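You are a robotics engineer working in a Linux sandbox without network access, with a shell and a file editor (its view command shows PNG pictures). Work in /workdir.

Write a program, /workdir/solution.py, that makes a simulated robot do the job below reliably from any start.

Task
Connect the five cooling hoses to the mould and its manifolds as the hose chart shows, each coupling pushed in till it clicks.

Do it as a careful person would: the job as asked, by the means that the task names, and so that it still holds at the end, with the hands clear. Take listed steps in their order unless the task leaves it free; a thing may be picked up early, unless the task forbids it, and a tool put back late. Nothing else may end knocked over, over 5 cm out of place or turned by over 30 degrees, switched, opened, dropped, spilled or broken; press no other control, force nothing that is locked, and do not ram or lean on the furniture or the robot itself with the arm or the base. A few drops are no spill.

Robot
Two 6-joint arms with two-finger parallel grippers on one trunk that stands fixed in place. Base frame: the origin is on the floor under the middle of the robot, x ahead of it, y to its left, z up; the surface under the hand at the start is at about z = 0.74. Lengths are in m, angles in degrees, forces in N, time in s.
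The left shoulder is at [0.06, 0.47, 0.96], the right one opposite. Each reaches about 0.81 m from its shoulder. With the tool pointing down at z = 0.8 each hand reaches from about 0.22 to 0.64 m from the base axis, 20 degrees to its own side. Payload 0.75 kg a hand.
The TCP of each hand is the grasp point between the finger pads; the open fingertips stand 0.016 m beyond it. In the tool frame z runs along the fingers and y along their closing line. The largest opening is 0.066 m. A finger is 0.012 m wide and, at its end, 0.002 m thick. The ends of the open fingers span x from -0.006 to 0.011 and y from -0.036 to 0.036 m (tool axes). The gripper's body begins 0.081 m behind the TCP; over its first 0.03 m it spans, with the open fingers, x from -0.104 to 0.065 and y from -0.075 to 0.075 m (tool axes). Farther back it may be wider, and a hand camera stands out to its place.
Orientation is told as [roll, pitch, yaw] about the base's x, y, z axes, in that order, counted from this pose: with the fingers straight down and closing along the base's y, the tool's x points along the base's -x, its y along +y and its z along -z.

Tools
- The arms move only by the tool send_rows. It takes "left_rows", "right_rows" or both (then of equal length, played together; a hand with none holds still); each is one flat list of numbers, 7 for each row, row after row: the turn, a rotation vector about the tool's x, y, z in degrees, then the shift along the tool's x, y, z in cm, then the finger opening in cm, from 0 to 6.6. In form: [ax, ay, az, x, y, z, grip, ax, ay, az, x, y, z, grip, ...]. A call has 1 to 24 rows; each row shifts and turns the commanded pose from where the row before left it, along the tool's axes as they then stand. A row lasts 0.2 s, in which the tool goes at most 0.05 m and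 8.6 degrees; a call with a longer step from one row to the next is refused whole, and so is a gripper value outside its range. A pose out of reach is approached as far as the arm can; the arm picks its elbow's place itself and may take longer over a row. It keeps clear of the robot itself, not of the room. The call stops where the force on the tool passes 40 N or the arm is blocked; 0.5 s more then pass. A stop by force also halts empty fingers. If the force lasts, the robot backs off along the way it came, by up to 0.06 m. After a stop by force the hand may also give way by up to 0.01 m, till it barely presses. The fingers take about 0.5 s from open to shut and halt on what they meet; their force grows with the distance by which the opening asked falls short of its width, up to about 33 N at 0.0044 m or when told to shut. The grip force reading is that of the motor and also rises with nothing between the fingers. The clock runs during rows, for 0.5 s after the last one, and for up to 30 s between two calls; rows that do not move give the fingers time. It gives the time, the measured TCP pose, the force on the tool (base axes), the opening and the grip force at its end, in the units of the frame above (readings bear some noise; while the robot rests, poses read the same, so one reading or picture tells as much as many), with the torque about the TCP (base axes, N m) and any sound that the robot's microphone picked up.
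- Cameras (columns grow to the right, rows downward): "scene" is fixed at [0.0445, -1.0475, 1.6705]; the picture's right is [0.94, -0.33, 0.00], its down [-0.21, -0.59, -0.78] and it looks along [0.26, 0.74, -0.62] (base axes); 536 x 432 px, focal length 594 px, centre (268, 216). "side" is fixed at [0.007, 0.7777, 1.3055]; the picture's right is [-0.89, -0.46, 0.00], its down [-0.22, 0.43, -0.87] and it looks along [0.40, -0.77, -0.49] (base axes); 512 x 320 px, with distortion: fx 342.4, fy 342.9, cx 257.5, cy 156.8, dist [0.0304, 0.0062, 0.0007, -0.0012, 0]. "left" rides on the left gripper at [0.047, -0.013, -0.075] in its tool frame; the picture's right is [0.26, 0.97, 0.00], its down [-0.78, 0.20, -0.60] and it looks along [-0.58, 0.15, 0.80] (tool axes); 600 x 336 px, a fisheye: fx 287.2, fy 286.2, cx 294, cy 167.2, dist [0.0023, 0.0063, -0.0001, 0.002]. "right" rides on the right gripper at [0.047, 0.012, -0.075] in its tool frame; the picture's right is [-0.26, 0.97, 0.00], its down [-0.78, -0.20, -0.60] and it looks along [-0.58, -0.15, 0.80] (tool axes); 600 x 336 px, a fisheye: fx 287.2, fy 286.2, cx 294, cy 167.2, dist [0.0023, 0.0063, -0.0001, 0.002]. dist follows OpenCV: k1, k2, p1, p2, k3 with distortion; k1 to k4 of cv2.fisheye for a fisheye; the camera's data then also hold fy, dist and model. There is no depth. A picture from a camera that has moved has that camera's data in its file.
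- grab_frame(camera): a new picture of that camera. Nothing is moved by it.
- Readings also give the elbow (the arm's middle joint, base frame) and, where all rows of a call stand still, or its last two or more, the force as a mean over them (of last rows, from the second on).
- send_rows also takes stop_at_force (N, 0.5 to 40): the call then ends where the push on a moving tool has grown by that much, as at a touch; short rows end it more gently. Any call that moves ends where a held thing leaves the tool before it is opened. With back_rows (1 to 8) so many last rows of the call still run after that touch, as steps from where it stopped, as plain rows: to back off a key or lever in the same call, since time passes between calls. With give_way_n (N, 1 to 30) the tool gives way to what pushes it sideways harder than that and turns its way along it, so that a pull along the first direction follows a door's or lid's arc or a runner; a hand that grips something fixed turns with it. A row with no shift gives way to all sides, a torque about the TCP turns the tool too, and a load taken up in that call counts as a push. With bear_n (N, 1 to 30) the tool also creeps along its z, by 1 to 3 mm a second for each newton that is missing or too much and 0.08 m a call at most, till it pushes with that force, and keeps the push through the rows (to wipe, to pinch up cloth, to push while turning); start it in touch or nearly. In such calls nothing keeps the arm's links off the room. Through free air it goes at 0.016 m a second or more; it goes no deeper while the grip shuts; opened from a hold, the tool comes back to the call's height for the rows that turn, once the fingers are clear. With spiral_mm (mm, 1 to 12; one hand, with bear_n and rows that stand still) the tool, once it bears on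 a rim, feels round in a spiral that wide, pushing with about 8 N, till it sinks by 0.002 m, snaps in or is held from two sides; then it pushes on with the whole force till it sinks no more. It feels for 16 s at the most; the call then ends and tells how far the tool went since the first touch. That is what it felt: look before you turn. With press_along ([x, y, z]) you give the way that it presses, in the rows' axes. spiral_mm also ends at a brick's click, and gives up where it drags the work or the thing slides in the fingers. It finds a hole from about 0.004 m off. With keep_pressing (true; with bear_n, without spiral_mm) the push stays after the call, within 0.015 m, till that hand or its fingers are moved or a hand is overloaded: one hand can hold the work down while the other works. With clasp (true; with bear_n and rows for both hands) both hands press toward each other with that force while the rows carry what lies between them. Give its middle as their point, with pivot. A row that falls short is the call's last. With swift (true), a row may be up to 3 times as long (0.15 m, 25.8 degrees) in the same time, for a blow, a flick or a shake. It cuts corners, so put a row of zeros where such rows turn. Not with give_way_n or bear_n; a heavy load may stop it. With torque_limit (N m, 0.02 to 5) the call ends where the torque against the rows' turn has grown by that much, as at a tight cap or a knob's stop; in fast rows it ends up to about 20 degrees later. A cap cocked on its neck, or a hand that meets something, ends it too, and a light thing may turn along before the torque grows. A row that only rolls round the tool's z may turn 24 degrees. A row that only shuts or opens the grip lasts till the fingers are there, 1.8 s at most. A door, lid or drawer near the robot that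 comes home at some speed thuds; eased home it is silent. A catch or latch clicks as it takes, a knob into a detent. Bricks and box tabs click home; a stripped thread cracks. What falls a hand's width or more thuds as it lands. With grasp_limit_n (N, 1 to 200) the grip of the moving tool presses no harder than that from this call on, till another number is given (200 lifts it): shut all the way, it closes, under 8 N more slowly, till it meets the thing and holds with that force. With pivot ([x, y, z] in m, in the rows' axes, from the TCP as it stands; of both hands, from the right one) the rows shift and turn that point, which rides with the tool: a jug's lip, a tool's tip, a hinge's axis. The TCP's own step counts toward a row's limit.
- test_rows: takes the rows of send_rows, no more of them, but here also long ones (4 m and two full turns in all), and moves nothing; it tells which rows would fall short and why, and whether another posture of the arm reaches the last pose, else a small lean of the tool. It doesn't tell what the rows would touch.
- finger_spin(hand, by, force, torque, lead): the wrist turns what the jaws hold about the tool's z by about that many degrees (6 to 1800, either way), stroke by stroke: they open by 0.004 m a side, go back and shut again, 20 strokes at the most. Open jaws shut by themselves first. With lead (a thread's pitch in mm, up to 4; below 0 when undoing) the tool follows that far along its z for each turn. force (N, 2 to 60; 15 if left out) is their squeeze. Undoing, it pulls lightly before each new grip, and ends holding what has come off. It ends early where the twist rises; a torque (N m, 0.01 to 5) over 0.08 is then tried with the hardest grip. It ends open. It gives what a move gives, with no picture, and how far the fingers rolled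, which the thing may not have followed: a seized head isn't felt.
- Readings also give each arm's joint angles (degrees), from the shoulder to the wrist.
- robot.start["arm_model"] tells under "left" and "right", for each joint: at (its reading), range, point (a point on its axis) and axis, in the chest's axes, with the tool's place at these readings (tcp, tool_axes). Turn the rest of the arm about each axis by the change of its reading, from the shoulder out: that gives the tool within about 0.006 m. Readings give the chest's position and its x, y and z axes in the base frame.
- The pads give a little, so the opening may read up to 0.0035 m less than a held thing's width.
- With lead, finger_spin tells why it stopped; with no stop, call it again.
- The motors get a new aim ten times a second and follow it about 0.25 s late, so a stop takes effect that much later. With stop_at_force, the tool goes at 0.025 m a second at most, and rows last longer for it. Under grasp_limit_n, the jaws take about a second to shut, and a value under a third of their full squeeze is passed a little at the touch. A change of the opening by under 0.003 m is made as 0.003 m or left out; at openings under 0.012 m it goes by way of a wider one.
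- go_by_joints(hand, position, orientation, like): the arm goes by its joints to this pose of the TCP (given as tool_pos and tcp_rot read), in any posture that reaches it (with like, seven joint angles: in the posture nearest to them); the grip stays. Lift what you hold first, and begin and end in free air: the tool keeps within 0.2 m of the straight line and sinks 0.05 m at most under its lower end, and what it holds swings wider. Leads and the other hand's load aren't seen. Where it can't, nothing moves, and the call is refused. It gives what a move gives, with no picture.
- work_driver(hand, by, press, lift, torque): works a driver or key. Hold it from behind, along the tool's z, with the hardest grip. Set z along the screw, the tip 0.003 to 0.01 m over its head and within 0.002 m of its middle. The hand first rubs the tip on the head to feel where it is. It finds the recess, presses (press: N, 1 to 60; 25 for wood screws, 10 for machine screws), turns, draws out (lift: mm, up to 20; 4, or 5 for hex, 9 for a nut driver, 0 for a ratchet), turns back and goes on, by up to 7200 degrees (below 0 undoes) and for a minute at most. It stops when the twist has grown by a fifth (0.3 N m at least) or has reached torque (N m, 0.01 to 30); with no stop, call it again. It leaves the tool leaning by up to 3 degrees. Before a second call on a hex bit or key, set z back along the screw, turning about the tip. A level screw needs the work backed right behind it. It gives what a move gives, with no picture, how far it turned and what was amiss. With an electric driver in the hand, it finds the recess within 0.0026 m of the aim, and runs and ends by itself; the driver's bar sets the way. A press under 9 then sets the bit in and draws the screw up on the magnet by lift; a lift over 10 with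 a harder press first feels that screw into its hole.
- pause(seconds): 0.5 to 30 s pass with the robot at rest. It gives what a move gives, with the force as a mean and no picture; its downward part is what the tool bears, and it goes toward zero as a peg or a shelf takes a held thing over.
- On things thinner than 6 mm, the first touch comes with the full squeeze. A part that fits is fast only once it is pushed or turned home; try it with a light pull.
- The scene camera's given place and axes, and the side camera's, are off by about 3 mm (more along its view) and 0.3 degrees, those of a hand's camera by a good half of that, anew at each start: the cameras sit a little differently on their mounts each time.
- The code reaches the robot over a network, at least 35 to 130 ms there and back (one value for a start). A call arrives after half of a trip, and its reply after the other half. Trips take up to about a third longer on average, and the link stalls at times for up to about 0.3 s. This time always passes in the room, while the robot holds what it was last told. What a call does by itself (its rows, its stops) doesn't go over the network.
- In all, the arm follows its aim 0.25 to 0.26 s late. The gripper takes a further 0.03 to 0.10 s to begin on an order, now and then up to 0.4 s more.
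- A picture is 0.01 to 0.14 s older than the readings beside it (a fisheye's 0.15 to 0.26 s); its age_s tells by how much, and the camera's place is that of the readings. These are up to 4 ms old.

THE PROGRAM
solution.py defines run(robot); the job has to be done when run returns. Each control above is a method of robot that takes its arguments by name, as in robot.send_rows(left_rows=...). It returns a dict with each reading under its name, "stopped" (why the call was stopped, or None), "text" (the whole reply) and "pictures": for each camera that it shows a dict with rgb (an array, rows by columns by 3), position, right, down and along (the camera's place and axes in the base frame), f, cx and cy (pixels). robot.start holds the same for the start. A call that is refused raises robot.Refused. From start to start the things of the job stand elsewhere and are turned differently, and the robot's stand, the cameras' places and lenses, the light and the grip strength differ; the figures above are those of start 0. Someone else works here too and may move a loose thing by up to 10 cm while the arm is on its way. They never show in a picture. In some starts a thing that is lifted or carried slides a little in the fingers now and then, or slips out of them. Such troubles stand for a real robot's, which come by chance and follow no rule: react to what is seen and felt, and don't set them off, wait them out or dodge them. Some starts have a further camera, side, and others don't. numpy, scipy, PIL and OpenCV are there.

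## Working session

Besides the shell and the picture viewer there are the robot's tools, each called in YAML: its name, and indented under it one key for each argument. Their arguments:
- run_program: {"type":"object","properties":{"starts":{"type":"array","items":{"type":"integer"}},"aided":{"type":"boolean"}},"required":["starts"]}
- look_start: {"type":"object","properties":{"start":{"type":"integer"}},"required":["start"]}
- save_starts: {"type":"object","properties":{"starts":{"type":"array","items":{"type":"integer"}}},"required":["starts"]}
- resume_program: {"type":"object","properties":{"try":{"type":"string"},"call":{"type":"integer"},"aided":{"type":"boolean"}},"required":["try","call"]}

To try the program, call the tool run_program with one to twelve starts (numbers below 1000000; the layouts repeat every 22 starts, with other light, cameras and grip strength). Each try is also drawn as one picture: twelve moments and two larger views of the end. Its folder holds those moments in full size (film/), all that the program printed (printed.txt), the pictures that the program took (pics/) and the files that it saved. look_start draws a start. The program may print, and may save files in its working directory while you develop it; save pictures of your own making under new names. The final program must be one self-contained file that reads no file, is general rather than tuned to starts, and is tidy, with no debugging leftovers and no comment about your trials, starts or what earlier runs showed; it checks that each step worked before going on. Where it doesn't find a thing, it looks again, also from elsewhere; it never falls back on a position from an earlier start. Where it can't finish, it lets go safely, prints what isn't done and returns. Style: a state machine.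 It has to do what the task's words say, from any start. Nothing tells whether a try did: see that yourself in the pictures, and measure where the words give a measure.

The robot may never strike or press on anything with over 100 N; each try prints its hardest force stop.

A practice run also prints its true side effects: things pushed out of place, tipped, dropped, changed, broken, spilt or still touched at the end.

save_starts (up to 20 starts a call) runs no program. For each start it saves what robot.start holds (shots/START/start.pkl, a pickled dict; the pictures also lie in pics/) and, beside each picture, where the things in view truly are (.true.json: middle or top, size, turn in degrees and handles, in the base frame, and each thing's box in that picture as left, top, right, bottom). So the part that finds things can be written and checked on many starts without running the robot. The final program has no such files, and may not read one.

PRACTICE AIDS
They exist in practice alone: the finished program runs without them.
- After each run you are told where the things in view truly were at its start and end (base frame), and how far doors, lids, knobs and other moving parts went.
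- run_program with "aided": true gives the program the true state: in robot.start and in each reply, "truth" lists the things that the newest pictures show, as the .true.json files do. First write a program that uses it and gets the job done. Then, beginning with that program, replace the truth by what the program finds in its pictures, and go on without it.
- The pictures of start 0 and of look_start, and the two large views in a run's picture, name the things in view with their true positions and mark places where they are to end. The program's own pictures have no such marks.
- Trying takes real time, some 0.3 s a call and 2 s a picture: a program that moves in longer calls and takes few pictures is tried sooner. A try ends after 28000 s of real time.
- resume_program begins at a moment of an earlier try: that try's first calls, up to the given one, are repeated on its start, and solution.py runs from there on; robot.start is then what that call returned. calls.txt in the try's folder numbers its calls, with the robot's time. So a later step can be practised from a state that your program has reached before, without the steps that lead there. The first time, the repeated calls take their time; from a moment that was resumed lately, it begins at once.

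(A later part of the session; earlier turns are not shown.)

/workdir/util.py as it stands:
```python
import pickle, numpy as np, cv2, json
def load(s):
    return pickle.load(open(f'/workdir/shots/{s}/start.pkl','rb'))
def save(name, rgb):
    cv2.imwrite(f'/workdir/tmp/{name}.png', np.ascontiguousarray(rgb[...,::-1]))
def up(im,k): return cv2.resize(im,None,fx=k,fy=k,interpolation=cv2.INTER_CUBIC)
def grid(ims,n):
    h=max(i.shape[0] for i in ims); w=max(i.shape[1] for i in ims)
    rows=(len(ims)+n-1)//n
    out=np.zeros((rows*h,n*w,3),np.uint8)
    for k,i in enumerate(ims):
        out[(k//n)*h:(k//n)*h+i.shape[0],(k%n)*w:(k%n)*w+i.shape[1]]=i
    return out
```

```bash
cd /workdir; python3 -c "
from util import *
save('c',grid([load(s)['pictures']['scene']['rgb'] for s in range(10,22)],3))
for s in range(40):
    d=load(s); print(s,list(d['pictures']),d['left_tool_pos'],d['right_tool_pos'],d['left_tcp_rot'],d['chest position'],d['pictures']['scene']['position'],d['pictures']['left']['f'],d['pictures']['left']['rgb'].shape,d['pictures']['scene']['rgb'].shape, d['arm_model']['left']['point'][1])
"
```

```text
0 ['scene', 'right', 'left', 'side'] [0.3343, 0.1131, 1.0075] [0.2723, -0.0963, 1.0552] [0.7, 0.5, -0.2] [0.0, -0.0, 0.9602] [ 0.0445 -1.0475  1.6705] 287.2 (336, 600, 3) (432, 536, 3) [0.06, 0.47, 0.0]
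1 ['scene', 'right', 'left', 'side'] [0.3749, 0.1829, 1.0075] [0.2723, -0.0957, 1.0729] [0.5, 0.7, -0.2] [0.0, 0.0, 0.96] [0.1806 0.8822 1.2692] 287.2 (336, 600, 3) (432, 536, 3) [0.06, 0.47, 0.0]
2 ['scene', 'right', 'left', 'side'] [0.3762, 0.2825, 1.0917] [0.2838, -0.0489, 1.0519] [0.3, 0.8, -0.1] [-0.0, -0.0, 0.9599] [ 0.2417 -0.7688  1.1481] 287.2 (336, 600, 3) (432, 536, 3) [0.06, 0.47, 0.0]
3 ['scene', 'right', 'left', 'side'] [0.3125, 0.1649, 1.0571] [0.3432, -0.0813, 1.006] [0.6, 0.5, -0.1] [0.0001, 0.0001, 0.96] [ 0.2798 -0.8425  1.1682] 287.2 (336, 600, 3) (432, 536, 3) [0.06, 0.47, 0.0]
4 ['scene', 'right', 'left', 'side'] [0.3583, 0.2146, 1.0516] [0.2717, -0.0975, 1.0736] [0.5, 0.7, 0.0] [0.0, 0.0001, 0.9599] [0.2513 0.9332 1.1857] 287.2 (336, 600, 3) (432, 536, 3) [0.06, 0.47, 0.0]
5 ['scene', 'right', 'left', 'side'] [0.2747, 0.0884, 1.0854] [0.301, -0.1852, 1.118] [0.7, 0.5, -0.2] [0.0001, -0.0001, 0.9601] [0.0744 0.7275 1.3215] 287.2 (336, 600, 3) (432, 536, 3) [0.06, 0.47, 0.0]
6 ['scene', 'right', 'left', 'side'] [0.3054, 0.1784, 1.0935] [0.2705, -0.1011, 1.0655] [0.6, 0.5, -0.1] [0.0001, 0.0, 0.9598] [0.0794 0.91   1.2617] 287.2 (336, 600, 3) (432, 536, 3) [0.06, 0.47, 0.0]
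7 ['scene', 'right', 'left', 'side'] [0.2987, 0.1898, 1.134] [0.2843, -0.0477, 1.0535] [0.6, 0.5, -0.1] [-0.0001, 0.0001, 0.9599] [0.1125 0.735  1.5845] 287.2 (336, 600, 3) (432, 536, 3) [0.06, 0.47, 0.0]
8 ['scene', 'right', 'left', 'side'] [0.3251, 0.2632, 1.1014] [0.345, -0.0725, 1.0262] [0.5, 0.6, -0.1] [-0.0001, -0.0001, 0.96] [0.0837 0.9551 1.0933] 287.2 (336, 600, 3) (432, 536, 3) [0.06, 0.47, 0.0]
9 ['scene', 'right', 'left', 'side'] [0.3155, 0.1594, 1.0635] [0.3473, -0.0617, 1.006] [0.6, 0.6, -0.1] [0.0001, 0.0001, 0.96] [0.1675 0.9316 1.0976] 287.2 (336, 600, 3) (432, 536, 3) [0.06, 0.47, 0.0]
10 ['scene', 'right', 'left', 'side'] [0.3545, 0.2219, 1.0613] [0.3402, -0.0897, 1.0061] [0.6, 0.6, -0.2] [-0.0001, 0.0001, 0.96] [ 0.0932 -0.8115  1.1038] 287.2 (336, 600, 3) (432, 536, 3) [0.06, 0.47, 0.0]
11 ['scene', 'right', 'left', 'side'] [0.3324, 0.2981, 1.0693] [0.3433, -0.0795, 1.0061] [0.4, 0.6, -0.2] [0.0001, -0.0002, 0.96] [0.0108 0.8932 1.2651] 287.2 (336, 600, 3) (432, 536, 3) [0.06, 0.47, 0.0]
12 ['scene', 'right', 'left', 'side'] [0.3649, 0.2033, 1.0333] [0.3312, -0.1191, 1.0324] [0.6, 0.6, -0.2] [0.0001, -0.0001, 0.9599] [0.1877 0.9186 1.1487] 287.2 (336, 600, 3) (432, 536, 3) [0.06, 0.47, 0.0]
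13 ['scene', 'right', 'left', 'side'] [0.3917, 0.2751, 1.0726] [0.2721, -0.0964, 1.0566] [0.4, 0.6, -0.2] [0.0001, -0.0, 0.9599] [ 0.2291 -0.6717  1.3753] 287.2 (336, 600, 3) (432, 536, 3) [0.06, 0.47, 0.0]
14 ['scene', 'right', 'left', 'side'] [0.2959, 0.1948, 1.1139] [0.3336, -0.1139, 1.0291] [0.6, 0.5, -0.1] [-0.0001, -0.0, 0.9599] [ 0.3515 -0.7373  1.264 ] 287.2 (336, 600, 3) (432, 536, 3) [0.06, 0.47, 0.0]
15 ['scene', 'right', 'left', 'side'] [0.3107, 0.1693, 1.0996] [0.2762, -0.0828, 1.0869] [0.5, 0.5, -0.2] [0.0, 0.0001, 0.96] [0.1687 0.7994 1.4464] 287.2 (336, 600, 3) (432, 536, 3) [0.06, 0.47, 0.0]
16 ['scene', 'right', 'left', 'side'] [0.3167, 0.1569, 1.0713] [0.3342, -0.1111, 1.007] [0.7, 0.6, -0.1] [-0.0001, 0.0003, 0.9601] [0.0959 0.9089 1.1281] 287.2 (336, 600, 3) (432, 536, 3) [0.06, 0.47, 0.0]
17 ['scene', 'right', 'left', 'side'] [0.3534, 0.2229, 1.0623] [0.2828, -0.0578, 1.0775] [0.6, 0.7, -0.1] [0.0001, 0.0001, 0.9599] [ 0.1719 -0.7736  1.1525] 287.2 (336, 600, 3) (432, 536, 3) [0.06, 0.47, 0.0]
18 ['scene', 'right', 'left', 'side'] [0.2877, 0.2067, 1.1233] [0.348, -0.0555, 1.0057] [0.7, 0.5, 0.0] [-0.0, 0.0, 0.96] [0.1885 0.9922 1.1182] 287.2 (336, 600, 3) (432, 536, 3) [0.06, 0.47, 0.0]
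19 ['scene', 'right', 'left', 'side'] [0.3468, 0.234, 1.0569] [0.3421, -0.0826, 1.0065] [0.6, 0.6, -0.1] [-0.0001, 0.0001, 0.9599] [ 0.2475 -0.7642  1.1637] 287.2 (336, 600, 3) (432, 536, 3) [0.06, 0.47, 0.0]
20 ['scene', 'right', 'left', 'side'] [0.3316, 0.1208, 1.0071] [0.3654, -0.2012, 1.0375] [0.7, 0.4, -0.1] [-0.0001, 0.0, 0.9599] [0.0933 0.9339 1.7061] 287.2 (336, 600, 3) (432, 536, 3) [0.06, 0.47, 0.0]
21 ['scene', 'right', 'left', 'side'] [0.331, 0.1233, 1.0547] [0.364, -0.2044, 1.0464] [0.7, 0.6, -0.2] [-0.0, -0.0, 0.9601] [ 0.0239 -0.8301  1.2123] 287.2 (336, 600, 3) (432, 536, 3) [0.06, 0.47, 0.0]
22 ['scene', 'right', 'left', 'side'] [0.3359, 0.1085, 1.0069] [0.3268, -0.133, 1.0072] [0.7, 0.5, -0.3] [0.0001, -0.0, 0.9599] [0.149  0.7756 1.4235] 287.2 (336, 600, 3) (432, 536, 3) [0.06, 0.47, 0.0]
23 ['scene', 'right', 'left', 'side'] [0.3676, 0.1971, 1.0331] [0.3315, -0.1196, 1.007] [0.5, 0.7, -0.3] [-0.0002, 0.0, 0.96] [ 0.1831 -0.9529  1.1497] 287.2 (336, 600, 3) (432, 536, 3) [0.06, 0.47, 0.0]
24 ['scene', 'right', 'left', 'side'] [0.3056, 0.2849, 1.1332] [0.3506, -0.0353, 1.0062] [0.3, 0.7, -0.1] [0.0001, 0.0002, 0.9601] [ 0.2292 -0.7533  1.2023] 287.2 (336, 600, 3) (432, 536, 3) [0.06, 0.47, 0.0]
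25 ['scene', 'right', 'left', 'side'] [0.3137, 0.1632, 1.0608] [0.2835, -0.053, 1.0547] [0.6, 0.5, -0.1] [0.0003, 0.0002, 0.96] [ 0.1546 -0.1728  2.2115] 287.2 (336, 600, 3) (432, 536, 3) [0.06, 0.47, 0.0]
26 ['scene', 'right', 'left', 'side'] [0.3137, 0.1626, 1.0914] [0.2843, -0.0524, 1.0798] [0.6, 0.6, -0.1] [-0.0002, -0.0, 0.96] [0.1045 0.9068 1.1341] 287.2 (336, 600, 3) (432, 536, 3) [0.06, 0.47, 0.0]
27 ['scene', 'right', 'left', 'side'] [0.3411, 0.0884, 1.0068] [0.3652, -0.202, 1.0452] [0.7, 0.6, -0.2] [-0.0, 0.0001, 0.96] [ 0.2601 -0.8885  1.5215] 287.2 (336, 600, 3) (432, 536, 3) [0.06, 0.47, 0.0]
28 ['scene', 'right', 'left', 'side'] [0.3756, 0.2546, 1.0746] [0.3307, -0.1225, 1.0076] [0.4, 0.7, -0.2] [-0.0, 0.0001, 0.96] [ 0.1352 -0.7077  2.0143] 287.2 (336, 600, 3) (432, 536, 3) [0.06, 0.47, 0.0]
29 ['scene', 'right', 'left', 'side'] [0.3716, 0.2462, 1.0448] [0.2882, -0.0146, 1.0704] [0.5, 0.6, -0.2] [-0.0, -0.0002, 0.9599] [0.0503 0.9675 1.0895] 287.2 (336, 600, 3) (432, 536, 3) [0.06, 0.47, 0.0]
30 ['scene', 'right', 'left', 'side'] [0.2945, 0.1957, 1.0961] [0.3516, -0.0221, 1.0057] [0.6, 0.5, -0.2] [-0.0, 0.0002, 0.9599] [ 0.128  -0.8116  1.1291] 287.2 (336, 600, 3) (432, 536, 3) [0.06, 0.47, 0.0]
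31 ['scene', 'right', 'left', 'side'] [0.3505, 0.2274, 1.0617] [0.2733, -0.093, 1.0636] [0.5, 0.7, -0.1] [-0.0, 0.0002, 0.96] [ 0.2234 -0.8789  1.1549] 287.2 (336, 600, 3) (432, 536, 3) [0.06, 0.47, 0.0]
32 ['scene', 'right', 'left', 'side'] [0.348, 0.2316, 1.0608] [0.3443, -0.0744, 1.0062] [0.6, 0.6, -0.2] [0.0001, -0.0, 0.96] [ 0.3112 -0.8357  1.2169] 287.2 (336, 600, 3) (432, 536, 3) [0.06, 0.47, 0.0]
33 ['scene', 'right', 'left', 'side'] [0.3557, 0.3163, 1.0444] [0.3464, -0.0634, 1.0059] [0.4, 0.7, -0.1] [-0.0002, -0.0, 0.9599] [ 0.2757 -0.8248  1.1175] 287.2 (336, 600, 3) (432, 536, 3) [0.06, 0.47, 0.0]
34 ['scene', 'right', 'left', 'side'] [0.314, 0.1631, 1.0888] [0.2761, -0.083, 1.0634] [0.7, 0.6, -0.1] [0.0, -0.0001, 0.9601] [0.1948 0.8815 1.2822] 287.2 (336, 600, 3) (432, 536, 3) [0.06, 0.47, 0.0]
35 ['scene', 'right', 'left', 'side'] [0.312, 0.1664, 1.1019] [0.3342, -0.1122, 1.0069] [0.6, 0.5, -0.2] [0.0001, 0.0001, 0.96] [ 0.0845 -0.6776  1.2632] 287.2 (336, 600, 3) (432, 536, 3) [0.06, 0.47, 0.0]
36 ['scene', 'right', 'left', 'side'] [0.3404, 0.242, 1.057] [0.3377, -0.1008, 1.0319] [0.5, 0.7, -0.1] [-0.0001, 0.0, 0.96] [ 0.35   -0.7551  1.2108] 287.2 (336, 600, 3) (432, 536, 3) [0.06, 0.47, 0.0]
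37 ['scene', 'right', 'left', 'side'] [0.2617, 0.1236, 1.0766] [0.3308, -0.122, 1.0072] [0.7, 0.4, -0.2] [0.0001, -0.0, 0.9599] [0.0735 0.9011 1.1194] 287.2 (336, 600, 3) (432, 536, 3) [0.06, 0.47, 0.0]
38 ['scene', 'right', 'left', 'side'] [0.3158, 0.1587, 1.0704] [0.3464, -0.062, 1.0066] [0.7, 0.6, -0.2] [-0.0001, -0.0001, 0.9601] [0.0878 0.9127 1.0919] 287.2 (336, 600, 3) (432, 536, 3) [0.06, 0.47, 0.0]
39 ['scene', 'right', 'left', 'side'] [0.2865, 0.208, 1.1184] [0.2781, -0.077, 1.062] [0.6, 0.5, -0.1] [-0.0, -0.0, 0.9601] [ 0.0219 -0.7047  1.2007] 287.2 (336, 600, 3) (432, 536, 3) [0.06, 0.47, 0.0]
```

View /workdir/tmp/c.png

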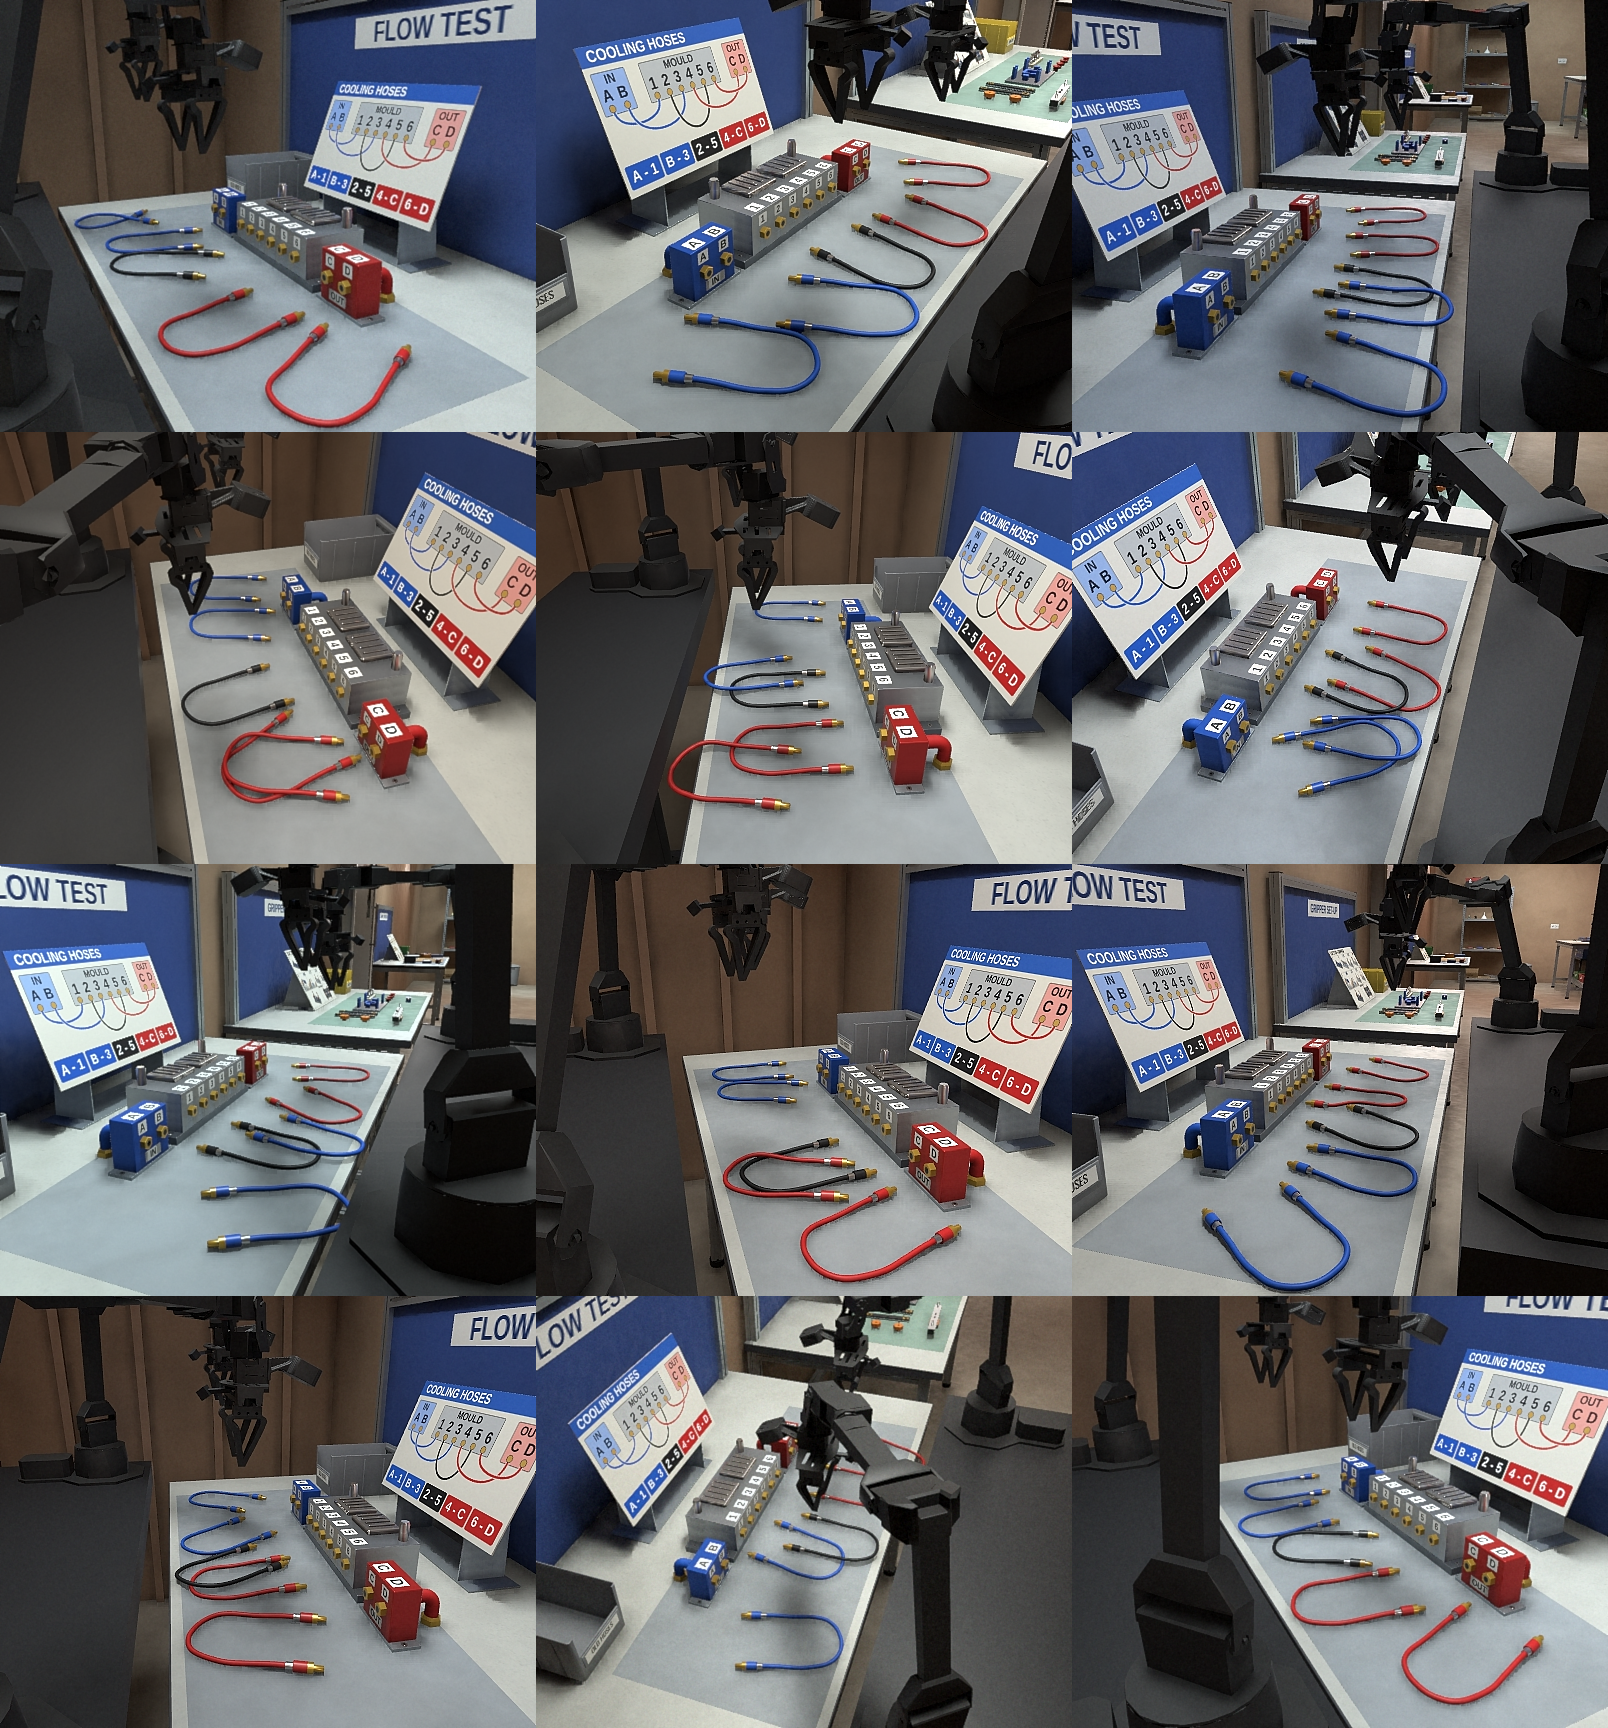

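```bash
cd /workdir; python3 -c "
from util import *
import glob
for s in list(range(22))+[22,23]:
    best=max((json.load(open(f))['things'] for f in glob.glob(f'shots/{s}/pics/*.true.json')),key=len)
    print(s, set(t['name'] for t in best)-{'blue hose','blue coupling','red hose','red coupling','black hose','black coupling'}, ' '.join('%s(%.0f,%.0f,%.0f;%d)'%(t['name'][:3],t['centre'][0]*1000,t['centre'][1]*1000,t['centre'][2]*1000-700,t.get('yaw',0)+90) for t in best if 'coupling' in t['name']))
"
```

```text
0 set() blu(528,422,48;-33) blu(463,322,48;-33) blu(439,144,48;-5) blu(428,25,48;-5) bla(414,54,48;-3) bla(404,-58,48;-3) red(437,-126,48;-7) red(421,-245,48;-7) red(474,-347,48;8) red(490,-466,48;8)
1 set() blu(384,333,48;-25) blu(359,234,49;-15) blu(481,288,48;2) blu(481,168,48;-2) bla(471,113,48;-25) bla(421,3,48;-24) red(347,37,49;20) red(377,-72,48;20) red(528,-317,48;-35) red(458,-414,48;-35)
2 set() blu(471,567,48;25) blu(521,457,48;27) blu(427,305,48;-51) blu(363,251,48;-36) bla(379,182,48;-7) bla(359,83,48;-1) red(421,-16,48;-32) red(352,-114,48;-33) red(353,-179,48;33) red(419,-280,48;33)
3 set() blu(579,529,48;-12) blu(554,412,48;-12) blu(440,278,48;-33) blu(375,177,48;-33) bla(464,115,48;-1) bla(461,-4,48;-1) red(399,40,48;11) red(414,-71,48;10) red(448,-248,48;-34) red(381,-347,48;-34)
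4 set() blu(444,467,48;15) blu(474,351,48;15) blu(413,179,48;13) blu(441,62,48;13) bla(430,6,48;9) bla(448,-109,48;8) red(404,-50,48;-18) red(391,-162,48;-15) red(455,-281,48;-22) red(411,-393,48;-22)
5 set() blu(385,270,48;-10) blu(380,176,48;2) blu(416,72,48;-4) blu(409,-45,48;-3) bla(483,119,48;-14) bla(429,7,48;-19) red(418,-143,48;8) red(435,-262,48;8) red(488,-391,48;-7) red(474,-511,48;-7)
6 set() blu(590,497,48;-17) blu(556,382,48;-17) blu(468,195,48;-2) blu(463,75,48;-4) bla(472,120,48;-24) bla(432,7,48;-24) red(467,-55,48;-19) red(427,-168,48;-19) red(566,-304,48;-28) red(509,-410,48;-28)
7 set() blu(435,533,48;23) blu(482,423,48;23) blu(410,216,48;-4) blu(402,96,48;-5) bla(428,166,48;-12) bla(391,56,48;-11) red(468,-28,48;-22) red(424,-139,48;-22) red(412,-205,48;37) red(484,-301,48;37)
8 set() blu(418,497,48;28) blu(477,411,48;31) blu(465,320,48;-9) blu(452,212,48;-9) bla(432,269,48;30) bla(484,161,48;27) red(462,76,48;-7) red(437,-41,48;-9) red(454,-234,48;-18) red(418,-349,48;-18)
9 set() blu(484,457,48;-21) blu(440,345,48;-21) blu(431,300,48;-7) blu(415,181,48;-7) bla(432,120,48;5) bla(443,0,48;5) red(471,-50,48;-13) red(443,-167,48;-13) red(477,-288,48;-8) red(460,-407,48;-8)
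10 set() blu(398,496,49;210) blu(402,416,48;130) blu(467,300,48;-17) blu(427,187,48;-19) bla(451,130,48;-37) bla(376,36,48;-38) red(421,-76,48;15) red(452,-192,48;15) red(465,-246,48;32) red(528,-348,48;32)
11 set() blu(448,521,48;25) blu(498,412,48;25) blu(379,350,48;26) blu(431,242,48;26) bla(449,159,48;-9) bla(430,40,48;-9) red(417,-22,48;-8) red(400,-141,48;-8) red(437,-223,48;30) red(498,-327,48;30)
12 set() blu(386,369,48;-15) blu(356,253,48;-15) blu(375,183,48;2) blu(382,69,48;1) bla(418,114,48;-3) bla(411,-6,48;-3) red(397,-86,48;18) red(434,-200,48;18) red(428,-304,48;29) red(486,-409,48;29)
13 set() blu(511,499,48;-22) blu(467,388,48;-22) blu(488,320,48;-21) blu(445,208,48;-21) bla(414,99,48;8) bla(432,-20,48;8) red(422,-57,48;29) red(498,-188,48;12) red(485,-134,48;-19) red(448,-246,49;-20)
14 set() blu(491,516,48;-11) blu(468,398,48;-11) blu(372,178,48;7) blu(389,69,48;6) bla(442,109,48;-4) bla(434,-10,48;-4) red(454,-75,48;-1) red(452,-195,48;-1) red(370,-143,48;-9) red(345,-261,48;-13)
15 set() blu(383,316,48;38) blu(471,229,48;34) blu(411,230,48;4) blu(422,166,48;26) bla(465,96,48;-12) bla(466,-25,48;-14) red(429,63,48;-9) red(388,-66,48;-15) red(434,-130,48;1) red(435,-250,48;1)
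16 set() blu(323,444,48;32) blu(387,343,48;32) blu(408,142,48;-14) blu(379,35,48;-13) bla(465,222,48;-5) bla(454,103,48;-5) red(446,-45,48;-29) red(388,-150,48;-29) red(434,-226,48;20) red(474,-339,48;20)
17 set() blu(472,514,48;-7) blu(461,395,48;-12) blu(482,336,48;-25) blu(423,231,48;-26) bla(440,-1,48;6) bla(460,-127,48;5) red(439,-80,48;-24) red(390,-175,48;-23) red(467,-191,48;19) red(506,-305,48;19)
18 set() blu(494,513,48;-39) blu(419,419,48;-39) blu(429,347,48;-19) blu(417,274,48;-1) bla(456,181,48;-26) bla(400,75,48;-23) red(491,68,48;-3) red(484,-51,48;-3) red(471,-200,48;-19) red(431,-313,48;-19)
19 set() blu(469,469,48;-38) blu(395,374,48;-38) blu(385,297,48;29) blu(442,192,48;29) bla(382,131,48;22) bla(430,36,48;26) red(437,65,48;4) red(438,-54,48;3) red(441,-153,48;-20) red(400,-266,48;-20)
20 set() blu(400,356,48;18) blu(436,242,48;18) blu(488,86,48;-9) blu(470,-33,48;-9) bla(421,33,48;0) bla(416,-79,48;-1) red(422,-162,48;2) red(426,-282,48;2) red(384,-339,48;-14) red(355,-455,48;-14)
21 set() blu(501,359,48;-11) blu(479,242,48;-11) blu(428,191,48;-2) blu(425,71,48;-2) bla(472,-14,48;-35) bla(403,-112,48;-35) red(432,-162,48;-12) red(407,-279,48;-12) red(478,-315,48;19) red(517,-429,48;19)
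22 set() blu(528,422,48;-33) blu(463,322,48;-33) blu(439,144,48;-5) blu(428,25,48;-5) bla(414,54,48;-3) bla(404,-58,48;-3) red(437,-126,48;-7) red(421,-245,48;-7) red(474,-347,48;8) red(490,-466,48;8)
23 set() blu(384,333,48;-25) blu(359,234,49;-15) blu(481,288,48;2) blu(481,168,48;-2) bla(471,113,48;-25) bla(421,3,48;-24) red(347,37,49;20) red(377,-72,48;20) red(528,-317,48;-35) red(458,-414,48;-35)
```

look_start:
  start: 13

```text
t: 0.0
left_tool_pos: [0.3917, 0.2751, 1.0726]
left_tcp_rot: [0.4, 0.6, -0.2]
left_ft_force: [0.7, -0.1, 0.3]
left_torque: [0.03, -0.02, -0.02]
left_opening: 0.0659
left_grasp_force: 0.0
left_joint angles: [30.4, 5.5, 0.0, 80.8, 0.0, 94.5, 30.2]
left_elbow: [0.1361, 0.4252, 1.2529]
right_tool_pos: [0.2721, -0.0964, 1.0566]
right_tcp_rot: [-0.7, 0.4, 0.2]
right_ft_force: [0.3, 0.4, 0.8]
right_torque: [-0.02, 0.04, 0.0]
right_opening: 0.0659
right_grasp_force: 0.2
right_joint angles: [60.4, 14.6, 0.0, 71.4, 0.1, 94.9, 60.1]
right_elbow: [0.1259, -0.354, 1.2351]
chest position: [0.0001, -0.0, 0.9599]
chest axes: [[1.0, 0.0, 0.0], [0.0, 1.0, 0.0], [0.0, 0.0, 1.0]]
pictures: runs/003_start13/pics/000_scene.png, runs/003_start13/pics/000_right.png, runs/003_start13/pics/000_left.png, runs/003_start13/pics/000_side.png
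```

```bash
cd /workdir; python3 -c "
from util import *
save('c',grid([load(s)['pictures'][c]['rgb'] for s in (10,13,15,2) for c in ('right','left','side')],3))
"
```

```text
(no output)
```

View /workdir/tmp/c.png

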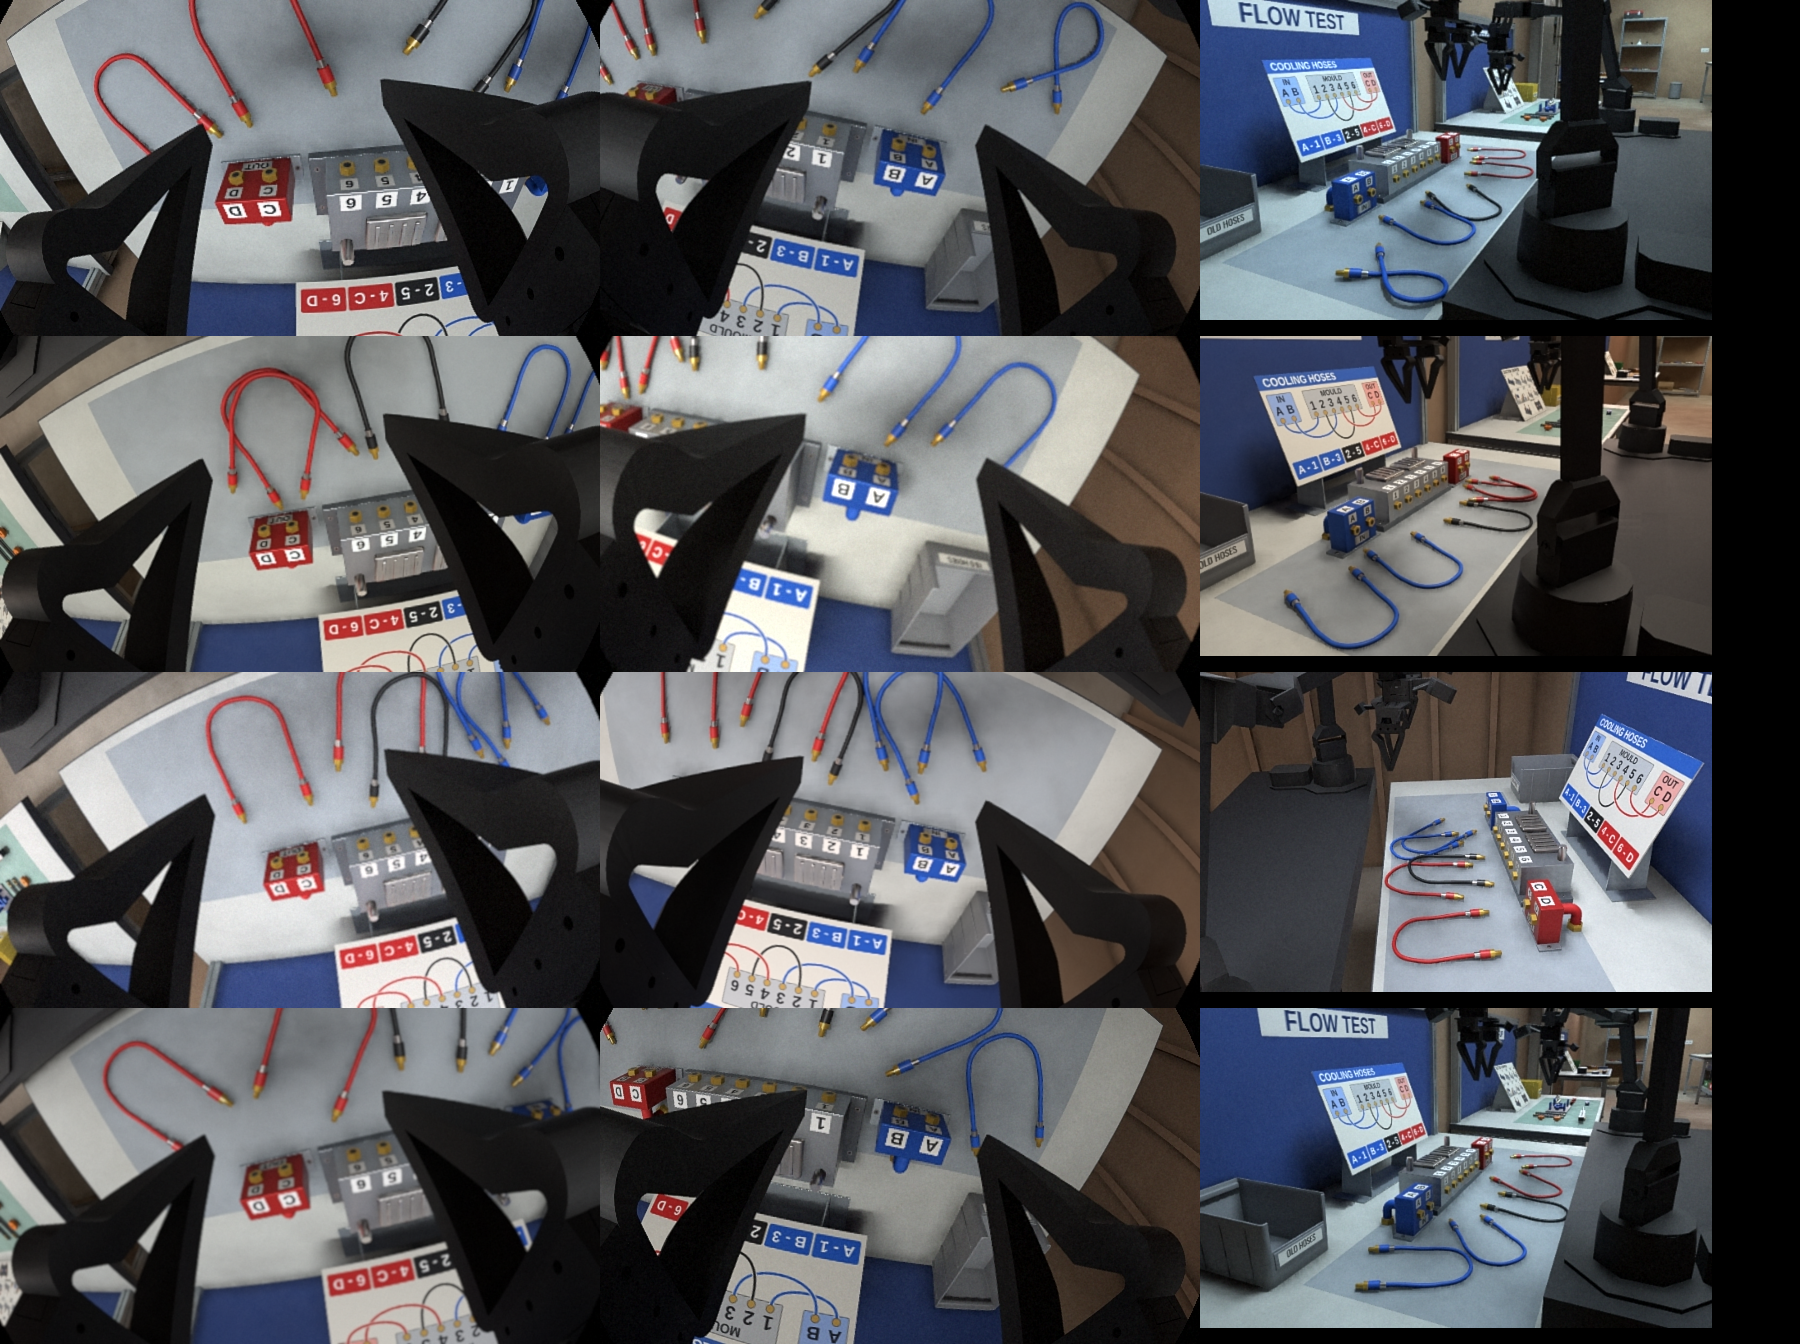

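```bash
cd /workdir; cat > solution.py <<'E'
import numpy as np, time, pickle, os
from scipy.spatial.transform import Rotation as Rot
R0=np.diag([-1.,1,-1])
def rot(rpy): return Rot.from_euler('xyz',rpy,degrees=True).as_matrix()@R0
LOG=[]
def run(robot):
    print(os.getcwd(), os.listdir('.'), [m for m in dir(robot) if not m.startswith('_')])
    st={'r':robot.start}
    cmd={h:[np.array(robot.start[h+'_tool_pos']),rot(robot.start[h+'_tcp_rot'])] for h in('left','right')}
    def call(name,**k):
        t=time.time(); r=getattr(robot,name)(**k); LOG.append((name,k,r)); print(name,'real',round(time.time()-t,2),'t',r.get('t'),list(r.get('pictures',{})),r.get('stopped'))
        return r
    def move(h,p,rpy,g,**k):
        p0,Ra=cmd[h]; p=np.array(p); Rb=rot(rpy)
        w=Rot.from_matrix(Ra.T@Rb).as_rotvec()
        n=int(max(1,np.ceil(np.linalg.norm(p-p0)/0.03),np.ceil(np.degrees(np.linalg.norm(w))/7)))
        rows=[];R=Ra
        for i in range(n):
            rows+=list(np.degrees(w/n))+list(R.T@(p-p0)/n*100)+[g]
            R=R@Rot.from_rotvec(w/n).as_matrix()
        r=call('send_rows',**{h+'_rows':[float(x) for x in rows]},**k)
        cmd[h]=[p,Rb]
        print('  want',p,rpy,'got',r[h+'_tool_pos'],r[h+'_tcp_rot'],r[h+'_ft_force'],r[h+'_opening'])
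        return r
    r=move('right',[0.3,-0.3,1.0],[0,0,0],6.6)
    print(r['text'])
    r=move('left',[0.36,0.13,0.90],[0,0,0],6.6)
    for i in range(3): r=move('left',[0.36,0.13,0.90],[0,0,0],6.6)
    r=call('grab_frame',camera='left'); print(r['text'], list(r))
    for p,rpy,g in [([0.44,0.13,0.86],[0,0,0],6.6),([0.46,0.13,0.82],[0,0,0],6.6),([0.48,0.13,0.79],[0,0,0],6.6),([0.48,0.13,0.79],[0,-25,0],6.6),([0.48,0.13,0.79],[0,-25,0],1.6),([0.48,0.24,0.80],[0,-25,0],6.6),([0.48,0.0,0.80],[0,-25,0],6.6),([0.42,0.144,0.78],[0,-25,0],6.6),([0.43,0.144,0.78],[0,0,0],4.0)]:
        move('left',p,rpy,g)
        call('grab_frame',camera='left')
        call('grab_frame',camera='scene')
    print(call('pause',seconds=1)['text'])
    print(call('test_rows',left_rows=[0,0,0,0,-40,0,4])['text'])
    pickle.dump(LOG,open('log.pkl','wb'))
E
```

```text
(no output)
```

run_program:
  starts: [0]

```text
start 0: the program ran to its end; ended at 23 s after 35 calls; force stops 0; side effects: none; picture: runs/004_start0/film.png
truly, at the start (base frame, m): blue hose middle [0.402, 0.433, 0.745]; blue coupling middle [0.528, 0.422, 0.748], turned -123.0 degrees; blue coupling middle [0.463, 0.322, 0.748], turned -123.0 degrees; blue hose middle [0.323, 0.094, 0.745]; blue coupling middle [0.439, 0.144, 0.748], turned -95.0 degrees; blue coupling middle [0.428, 0.025, 0.748], turned -95.0 degrees; black hose middle [0.297, 0.005, 0.748]; black coupling middle [0.414, 0.054, 0.748], turned -93.0 degrees; black coupling middle [0.404, -0.058, 0.748], turned -93.0 degrees; red hose middle [0.319, -0.171, 0.745]; red coupling middle [0.437, -0.126, 0.748], turned -97.0 degrees; red coupling middle [0.421, -0.245, 0.748], turned -97.0 degrees; red hose middle [0.372, -0.422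, 0.745]; red coupling middle [0.474, -0.347, 0.748], turned -82.0 degrees; red coupling middle [0.49, -0.466, 0.748], turned -82.0 degrees
truly, at the end (base frame, m): blue hose middle [0.402, 0.433, 0.745]; blue coupling middle [0.528, 0.422, 0.748], turned -123.0 degrees; blue coupling middle [0.463, 0.322, 0.748], turned -123.0 degrees; blue hose middle [0.323, 0.094, 0.745]; blue coupling middle [0.439, 0.144, 0.748], turned -95.0 degrees; blue coupling middle [0.428, 0.025, 0.748], turned -95.0 degrees; black hose middle [0.297, 0.005, 0.748]; black coupling middle [0.414, 0.054, 0.748], turned -93.0 degrees; black coupling middle [0.404, -0.058, 0.748], turned -93.0 degrees; red hose middle [0.319, -0.171, 0.745]; red coupling middle [0.437, -0.126, 0.748], turned -97.0 degrees; red coupling middle [0.421, -0.245, 0.748], turned -97.0 degrees; red hose middle [0.372, -0.422, 0.745]; red coupling middle [0.474, -0.347, 0.748], turned -82.0 degrees; red coupling middle [0.49, -0.466, 0.748], turned -82.0 degrees
0] got [0.4772, 0.1305, 0.7921] [0.0, 0.3, 0.0] [-10.4, 6.7, 2.3] 0.066
grab_frame real 0.72 t None ['left'] None
grab_frame real 0.47 t None ['scene'] None
send_rows real 0.36 t 11.5 [] None
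  want [0.48 0.13 0.79] [0, -25, 0] got [0.4778, 0.1313, 0.7786] [0.8, -23.6, 0.0] [8.5, -10.0, -6.5] 0.066
grab_frame real 0.82 t None ['left'] None
grab_frame real 0.52 t None ['scene'] None
send_rows real 0.28 t 12.9 [] None
  want [0.48 0.13 0.79] [0, -25, 0] got [0.478, 0.1322, 0.7791] [0.6, -24.2, 0.0] [9.1, -8.4, -6.2] 0.0156
grab_frame real 0.77 t None ['left'] None
grab_frame real 0.55 t None ['scene'] None
send_rows real 0.41 t 14.6 [] None
  want [0.48 0.24 0.8 ] [0, -25, 0] got [0.4797, 0.2378, 0.7935] [0.2, -24.0, 0.3] [7.8, -5.8, -5.2] 0.066
grab_frame real 0.73 t None ['left'] None
grab_frame real 0.52 t None ['scene'] None
send_rows real 0.6 t 17.0 [] None
  want [0.48 0.   0.8 ] [0, -25, 0] got [0.4801, -0.0, 0.8013] [0.0, -25.0, -0.2] [-9.4, 13.8, 1.8] 0.066
grab_frame real 0.76 t None ['left'] None
grab_frame real 0.49 t None ['scene'] None
send_rows real 0.43 t 19.0 [] None
  want [0.42  0.144 0.78 ] [0, -25, 0] got [0.4206, 0.1431, 0.7713] [0.8, -24.3, -0.3] [6.3, -8.5, -7.2] 0.066
grab_frame real 0.78 t None ['left'] None
grab_frame real 0.5 t None ['scene'] None
send_rows real 0.38 t 20.6 [] None
  want [0.43  0.144 0.78 ] [0, 0, 0] got [0.4299, 0.1427, 0.7819] [-0.2, -0.3, 0.0] [-7.9, 6.8, 2.6] 0.0398
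grab_frame real 0.79 t None ['left'] None
grab_frame real 0.5 t None ['scene'] None
pause real 0.33 t 22.4 [] None
t: 22.4
left_tool_pos: [0.4301, 0.1418, 0.7826]
left_tcp_rot: [-0.3, -0.2, 0.1]
left_ft_force: [-8.5, 6.0, 1.8]
left_mean force: [-7.8, 7.09, 2.23]
left_torque: [-0.11, -0.28, -0.05]
left_opening: 0.0398
left_grasp_force: 0.0
left_joint angles: [41.5, 41.2, 0.0, 82.0, 0.2, 56.5, 41.4]
left_elbow: [0.2419, 0.3092, 1.146]
right_tool_pos: [0.3006, -0.2983, 0.9985]
right_tcp_rot: [0.1, 0.6, 0.0]
right_ft_force: [1.9, 1.6, -0.3]
right_mean force: [2.57, 2.17, 0.16]
right_torque: [-0.12, 0.05, -0.03]
right_opening: 0.066
right_grasp_force: 0.0
right_joint angles: [35.2, -10.3, 0.0, 113.4, 0.5, 77.5, 35.1]
right_elbow: [0.0641, -0.467, 1.2659]
chest position: [0.0, -0.0, 0.9602]
chest axes: [[1.0, 0.0, 0.0], [0.0, 1.0, 0.0], [0.0, 0.0, 1.0]]
test_rows real 0.1 t None [] None
left hand would fall short: row 1 (row 1: joint 2 at its end (1 is at the shoulder); short by 0.253 m and 0.0 degrees; no clear posture reaches the last pose from here)
```

```bash
cd /workdir; ls -R runs/004_start0 | head -70; head -70 runs/004_start0/printed.txt; head -5 runs/004_start0/calls.txt
```

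```text
runs/004_start0:
calls.txt
film
film.png
log.pkl
pics
printed.txt
solution.py

runs/004_start0/film:
00_0s.png
01_5s.png
02_8s.png
03_9s.png
04_10s.png
05_12s.png
06_13s.png
07_15s.png
08_17s.png
09_19s.png
10_21s.png
11_23s.png

runs/004_start0/pics:
000_left.json
000_left.png
000_right.json
000_right.png
000_scene.json
000_scene.png
000_side.json
000_side.png
007_left.json
007_left.png
009_left.json
009_left.png
010_scene.json
010_scene.png
012_left.json
012_left.png
013_scene.json
013_scene.png
015_left.json
015_left.png
016_scene.json
016_scene.png
018_left.json
018_left.png
019_scene.json
019_scene.png
021_left.json
021_left.png
022_scene.json
022_scene.png
024_left.json
024_left.png
025_scene.json
025_scene.png
027_left.json
027_left.png
028_scene.json
028_scene.png
030_left.json
030_left.png
031_scene.json
031_scene.png
033_left.json
033_left.png
034_scene.json
034_scene.png
/workdir/runs/004_start0 ['.link', 'solution.py', 'printed.txt', 'pics'] ['Refused', 'start']
send_rows real 0.5 t 2.2 [] None
  want [ 0.3 -0.3  1. ] [0, 0, 0] got [0.3014, -0.2973, 0.9981] [-0.1, 0.7, -0.1] [7.1, 5.1, 2.4] 0.066
t: 2.2
left_tool_pos: [0.3343, 0.113, 1.0076]
left_tcp_rot: [0.7, 0.5, -0.2]
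left_ft_force: [-2.2, 2.8, -0.1]
left_torque: [-0.15, 0.02, -0.03]
left_opening: 0.066
left_grasp_force: 0.0
left_joint angles: [52.5, 19.0, 0.0, 74.3, 0.0, 87.6, 52.2]
left_elbow: [0.1541, 0.348, 1.224]
right_tool_pos: [0.3014, -0.2973, 0.9981]
right_tcp_rot: [-0.1, 0.7, -0.1]
right_ft_force: [7.1, 5.1, 2.4]
right_torque: [-0.23, 0.14, 0.03]
right_opening: 0.066
right_grasp_force: 0.0
right_joint angles: [35.4, -9.9, 0.0, 113.0, 0.4, 77.6, 35.3]
right_elbow: [0.0661, -0.4659, 1.2661]
right joints allow a turn about the tool's z of: [140.0, -210.0]
chest position: [0.0, -0.0, 0.9602]
chest axes: [[1.0, 0.0, 0.0], [0.0, 1.0, 0.0], [0.0, 0.0, 1.0]]
send_rows real 0.32 t 3.6 [] None
  want [0.36 0.13 0.9 ] [0, 0, 0] got [0.3616, 0.1272, 0.905] [-0.5, -0.5, 0.1] [0.0, -0.3, 3.1] 0.066
send_rows real 0.18 t 4.4 [] None
  want [0.36 0.13 0.9 ] [0, 0, 0] got [0.3616, 0.1272, 0.9045] [-0.5, -0.6, 0.1] [0.3, -0.4, 3.3] 0.066
send_rows real 0.19 t 5.2 [] None
  want [0.36 0.13 0.9 ] [0, 0, 0] got [0.3614, 0.1274, 0.9043] [-0.5, -0.5, 0.1] [0.0, -0.8, 3.4] 0.066
send_rows real 0.34 t 6.0 [] None
  want [0.36 0.13 0.9 ] [0, 0, 0] got [0.3613, 0.1275, 0.9041] [-0.5, -0.5, 0.1] [0.2, -0.6, 4.8] 0.066
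grab_frame real 0.71 t None ['left'] None
taken ['stopped', 'text', 'taken', 'pictures']
send_rows real 0.31 t 7.3 [] None
  want [0.44 0.13 0.86] [0, 0, 0] got [0.4392, 0.131, 0.8625] [-0.2, -0.1, 0.1] [-9.0, 7.4, 0.3] 0.066
grab_frame real 0.86 t None ['left'] None
grab_frame real 0.54 t None ['scene'] None
send_rows real 0.27 t 8.5 [] None
  want [0.46 0.13 0.82] [0, 0, 0] got [0.4581, 0.1311, 0.8229] [0.0, 0.3, 0.0] [-7.8, 7.5, 2.3] 0.066
grab_frame real 0.72 t None ['left'] None
grab_frame real 0.48 t None ['scene'] None
send_rows real 0.28 t 9.9 [] None
  want [0.48 0.13 0.79] [0, 0, 0] got [0.4772, 0.1305, 0.7921] [0.0, 0.3, 0.0] [-10.4, 6.7, 2.3] 0.066
grab_frame real 0.72 t None ['left'] None
grab_frame real 0.47 t None ['scene'] None
send_rows real 0.36 t 11.5 [] None
  want [0.48 0.13 0.79] [0, -25, 0] got [0.4778, 0.1313, 0.7786] [0.8, -23.6, 0.0] [8.5, -10.0, -6.5] 0.066
grab_frame real 0.82 t None ['left'] None
grab_frame real 0.52 t None ['scene'] None
send_rows real 0.28 t 12.9 [] None
  want [0.48 0.13 0.79] [0, -25, 0] got [0.478, 0.1322, 0.7791] [0.6, -24.2, 0.0] [9.1, -8.4, -6.2] 0.0156
grab_frame real 0.77 t None ['left'] None
grab_frame real 0.55 t None ['scene'] None
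send_rows real 0.41 t 14.6 [] None
  want [0.48 0.24 0.8 ] [0, -25, 0] got [0.4797, 0.2378, 0.7935] [0.2, -24.0, 0.3] [7.8, -5.8, -5.2] 0.066
grab_frame real 0.73 t None ['left'] None
grab_frame real 0.52 t None ['scene'] None
send_rows real 0.6 t 17.0 [] None
  want [0.48 0.   0.8 ] [0, -25, 0] got [0.4801, -0.0, 0.8013] [0.0, -25.0, -0.2] [-9.4, 13.8, 1.8] 0.066
grab_frame real 0.76 t None ['left'] None
grab_frame real 0.49 t None ['scene'] None
send_rows real 0.43 t 19.0 [] None
  want [0.42  0.144 0.78 ] [0, -25, 0] got [0.4206, 0.1431, 0.7713] [0.8, -24.3, -0.3] [6.3, -8.5, -7.2] 0.066
grab_frame real 0.78 t None ['left'] None
grab_frame real 0.5 t None ['scene'] None
send_rows real 0.38 t 20.6 [] None
  want [0.43  0.144 0.78 ] [0, 0, 0] got [0.4299, 0.1427, 0.7819] [-0.2, -0.3, 0.0] [-7.9, 6.8, 2.6] 0.0398
grab_frame real 0.79 t None ['left'] None
grab_frame real 0.5 t None ['scene'] None
pause real 0.33 t 22.4 [] None
1 2.2 s send_rows
2 3.6 s send_rows
3 4.4 s send_rows
4 5.2 s send_rows
5 6.0 s send_rows
```

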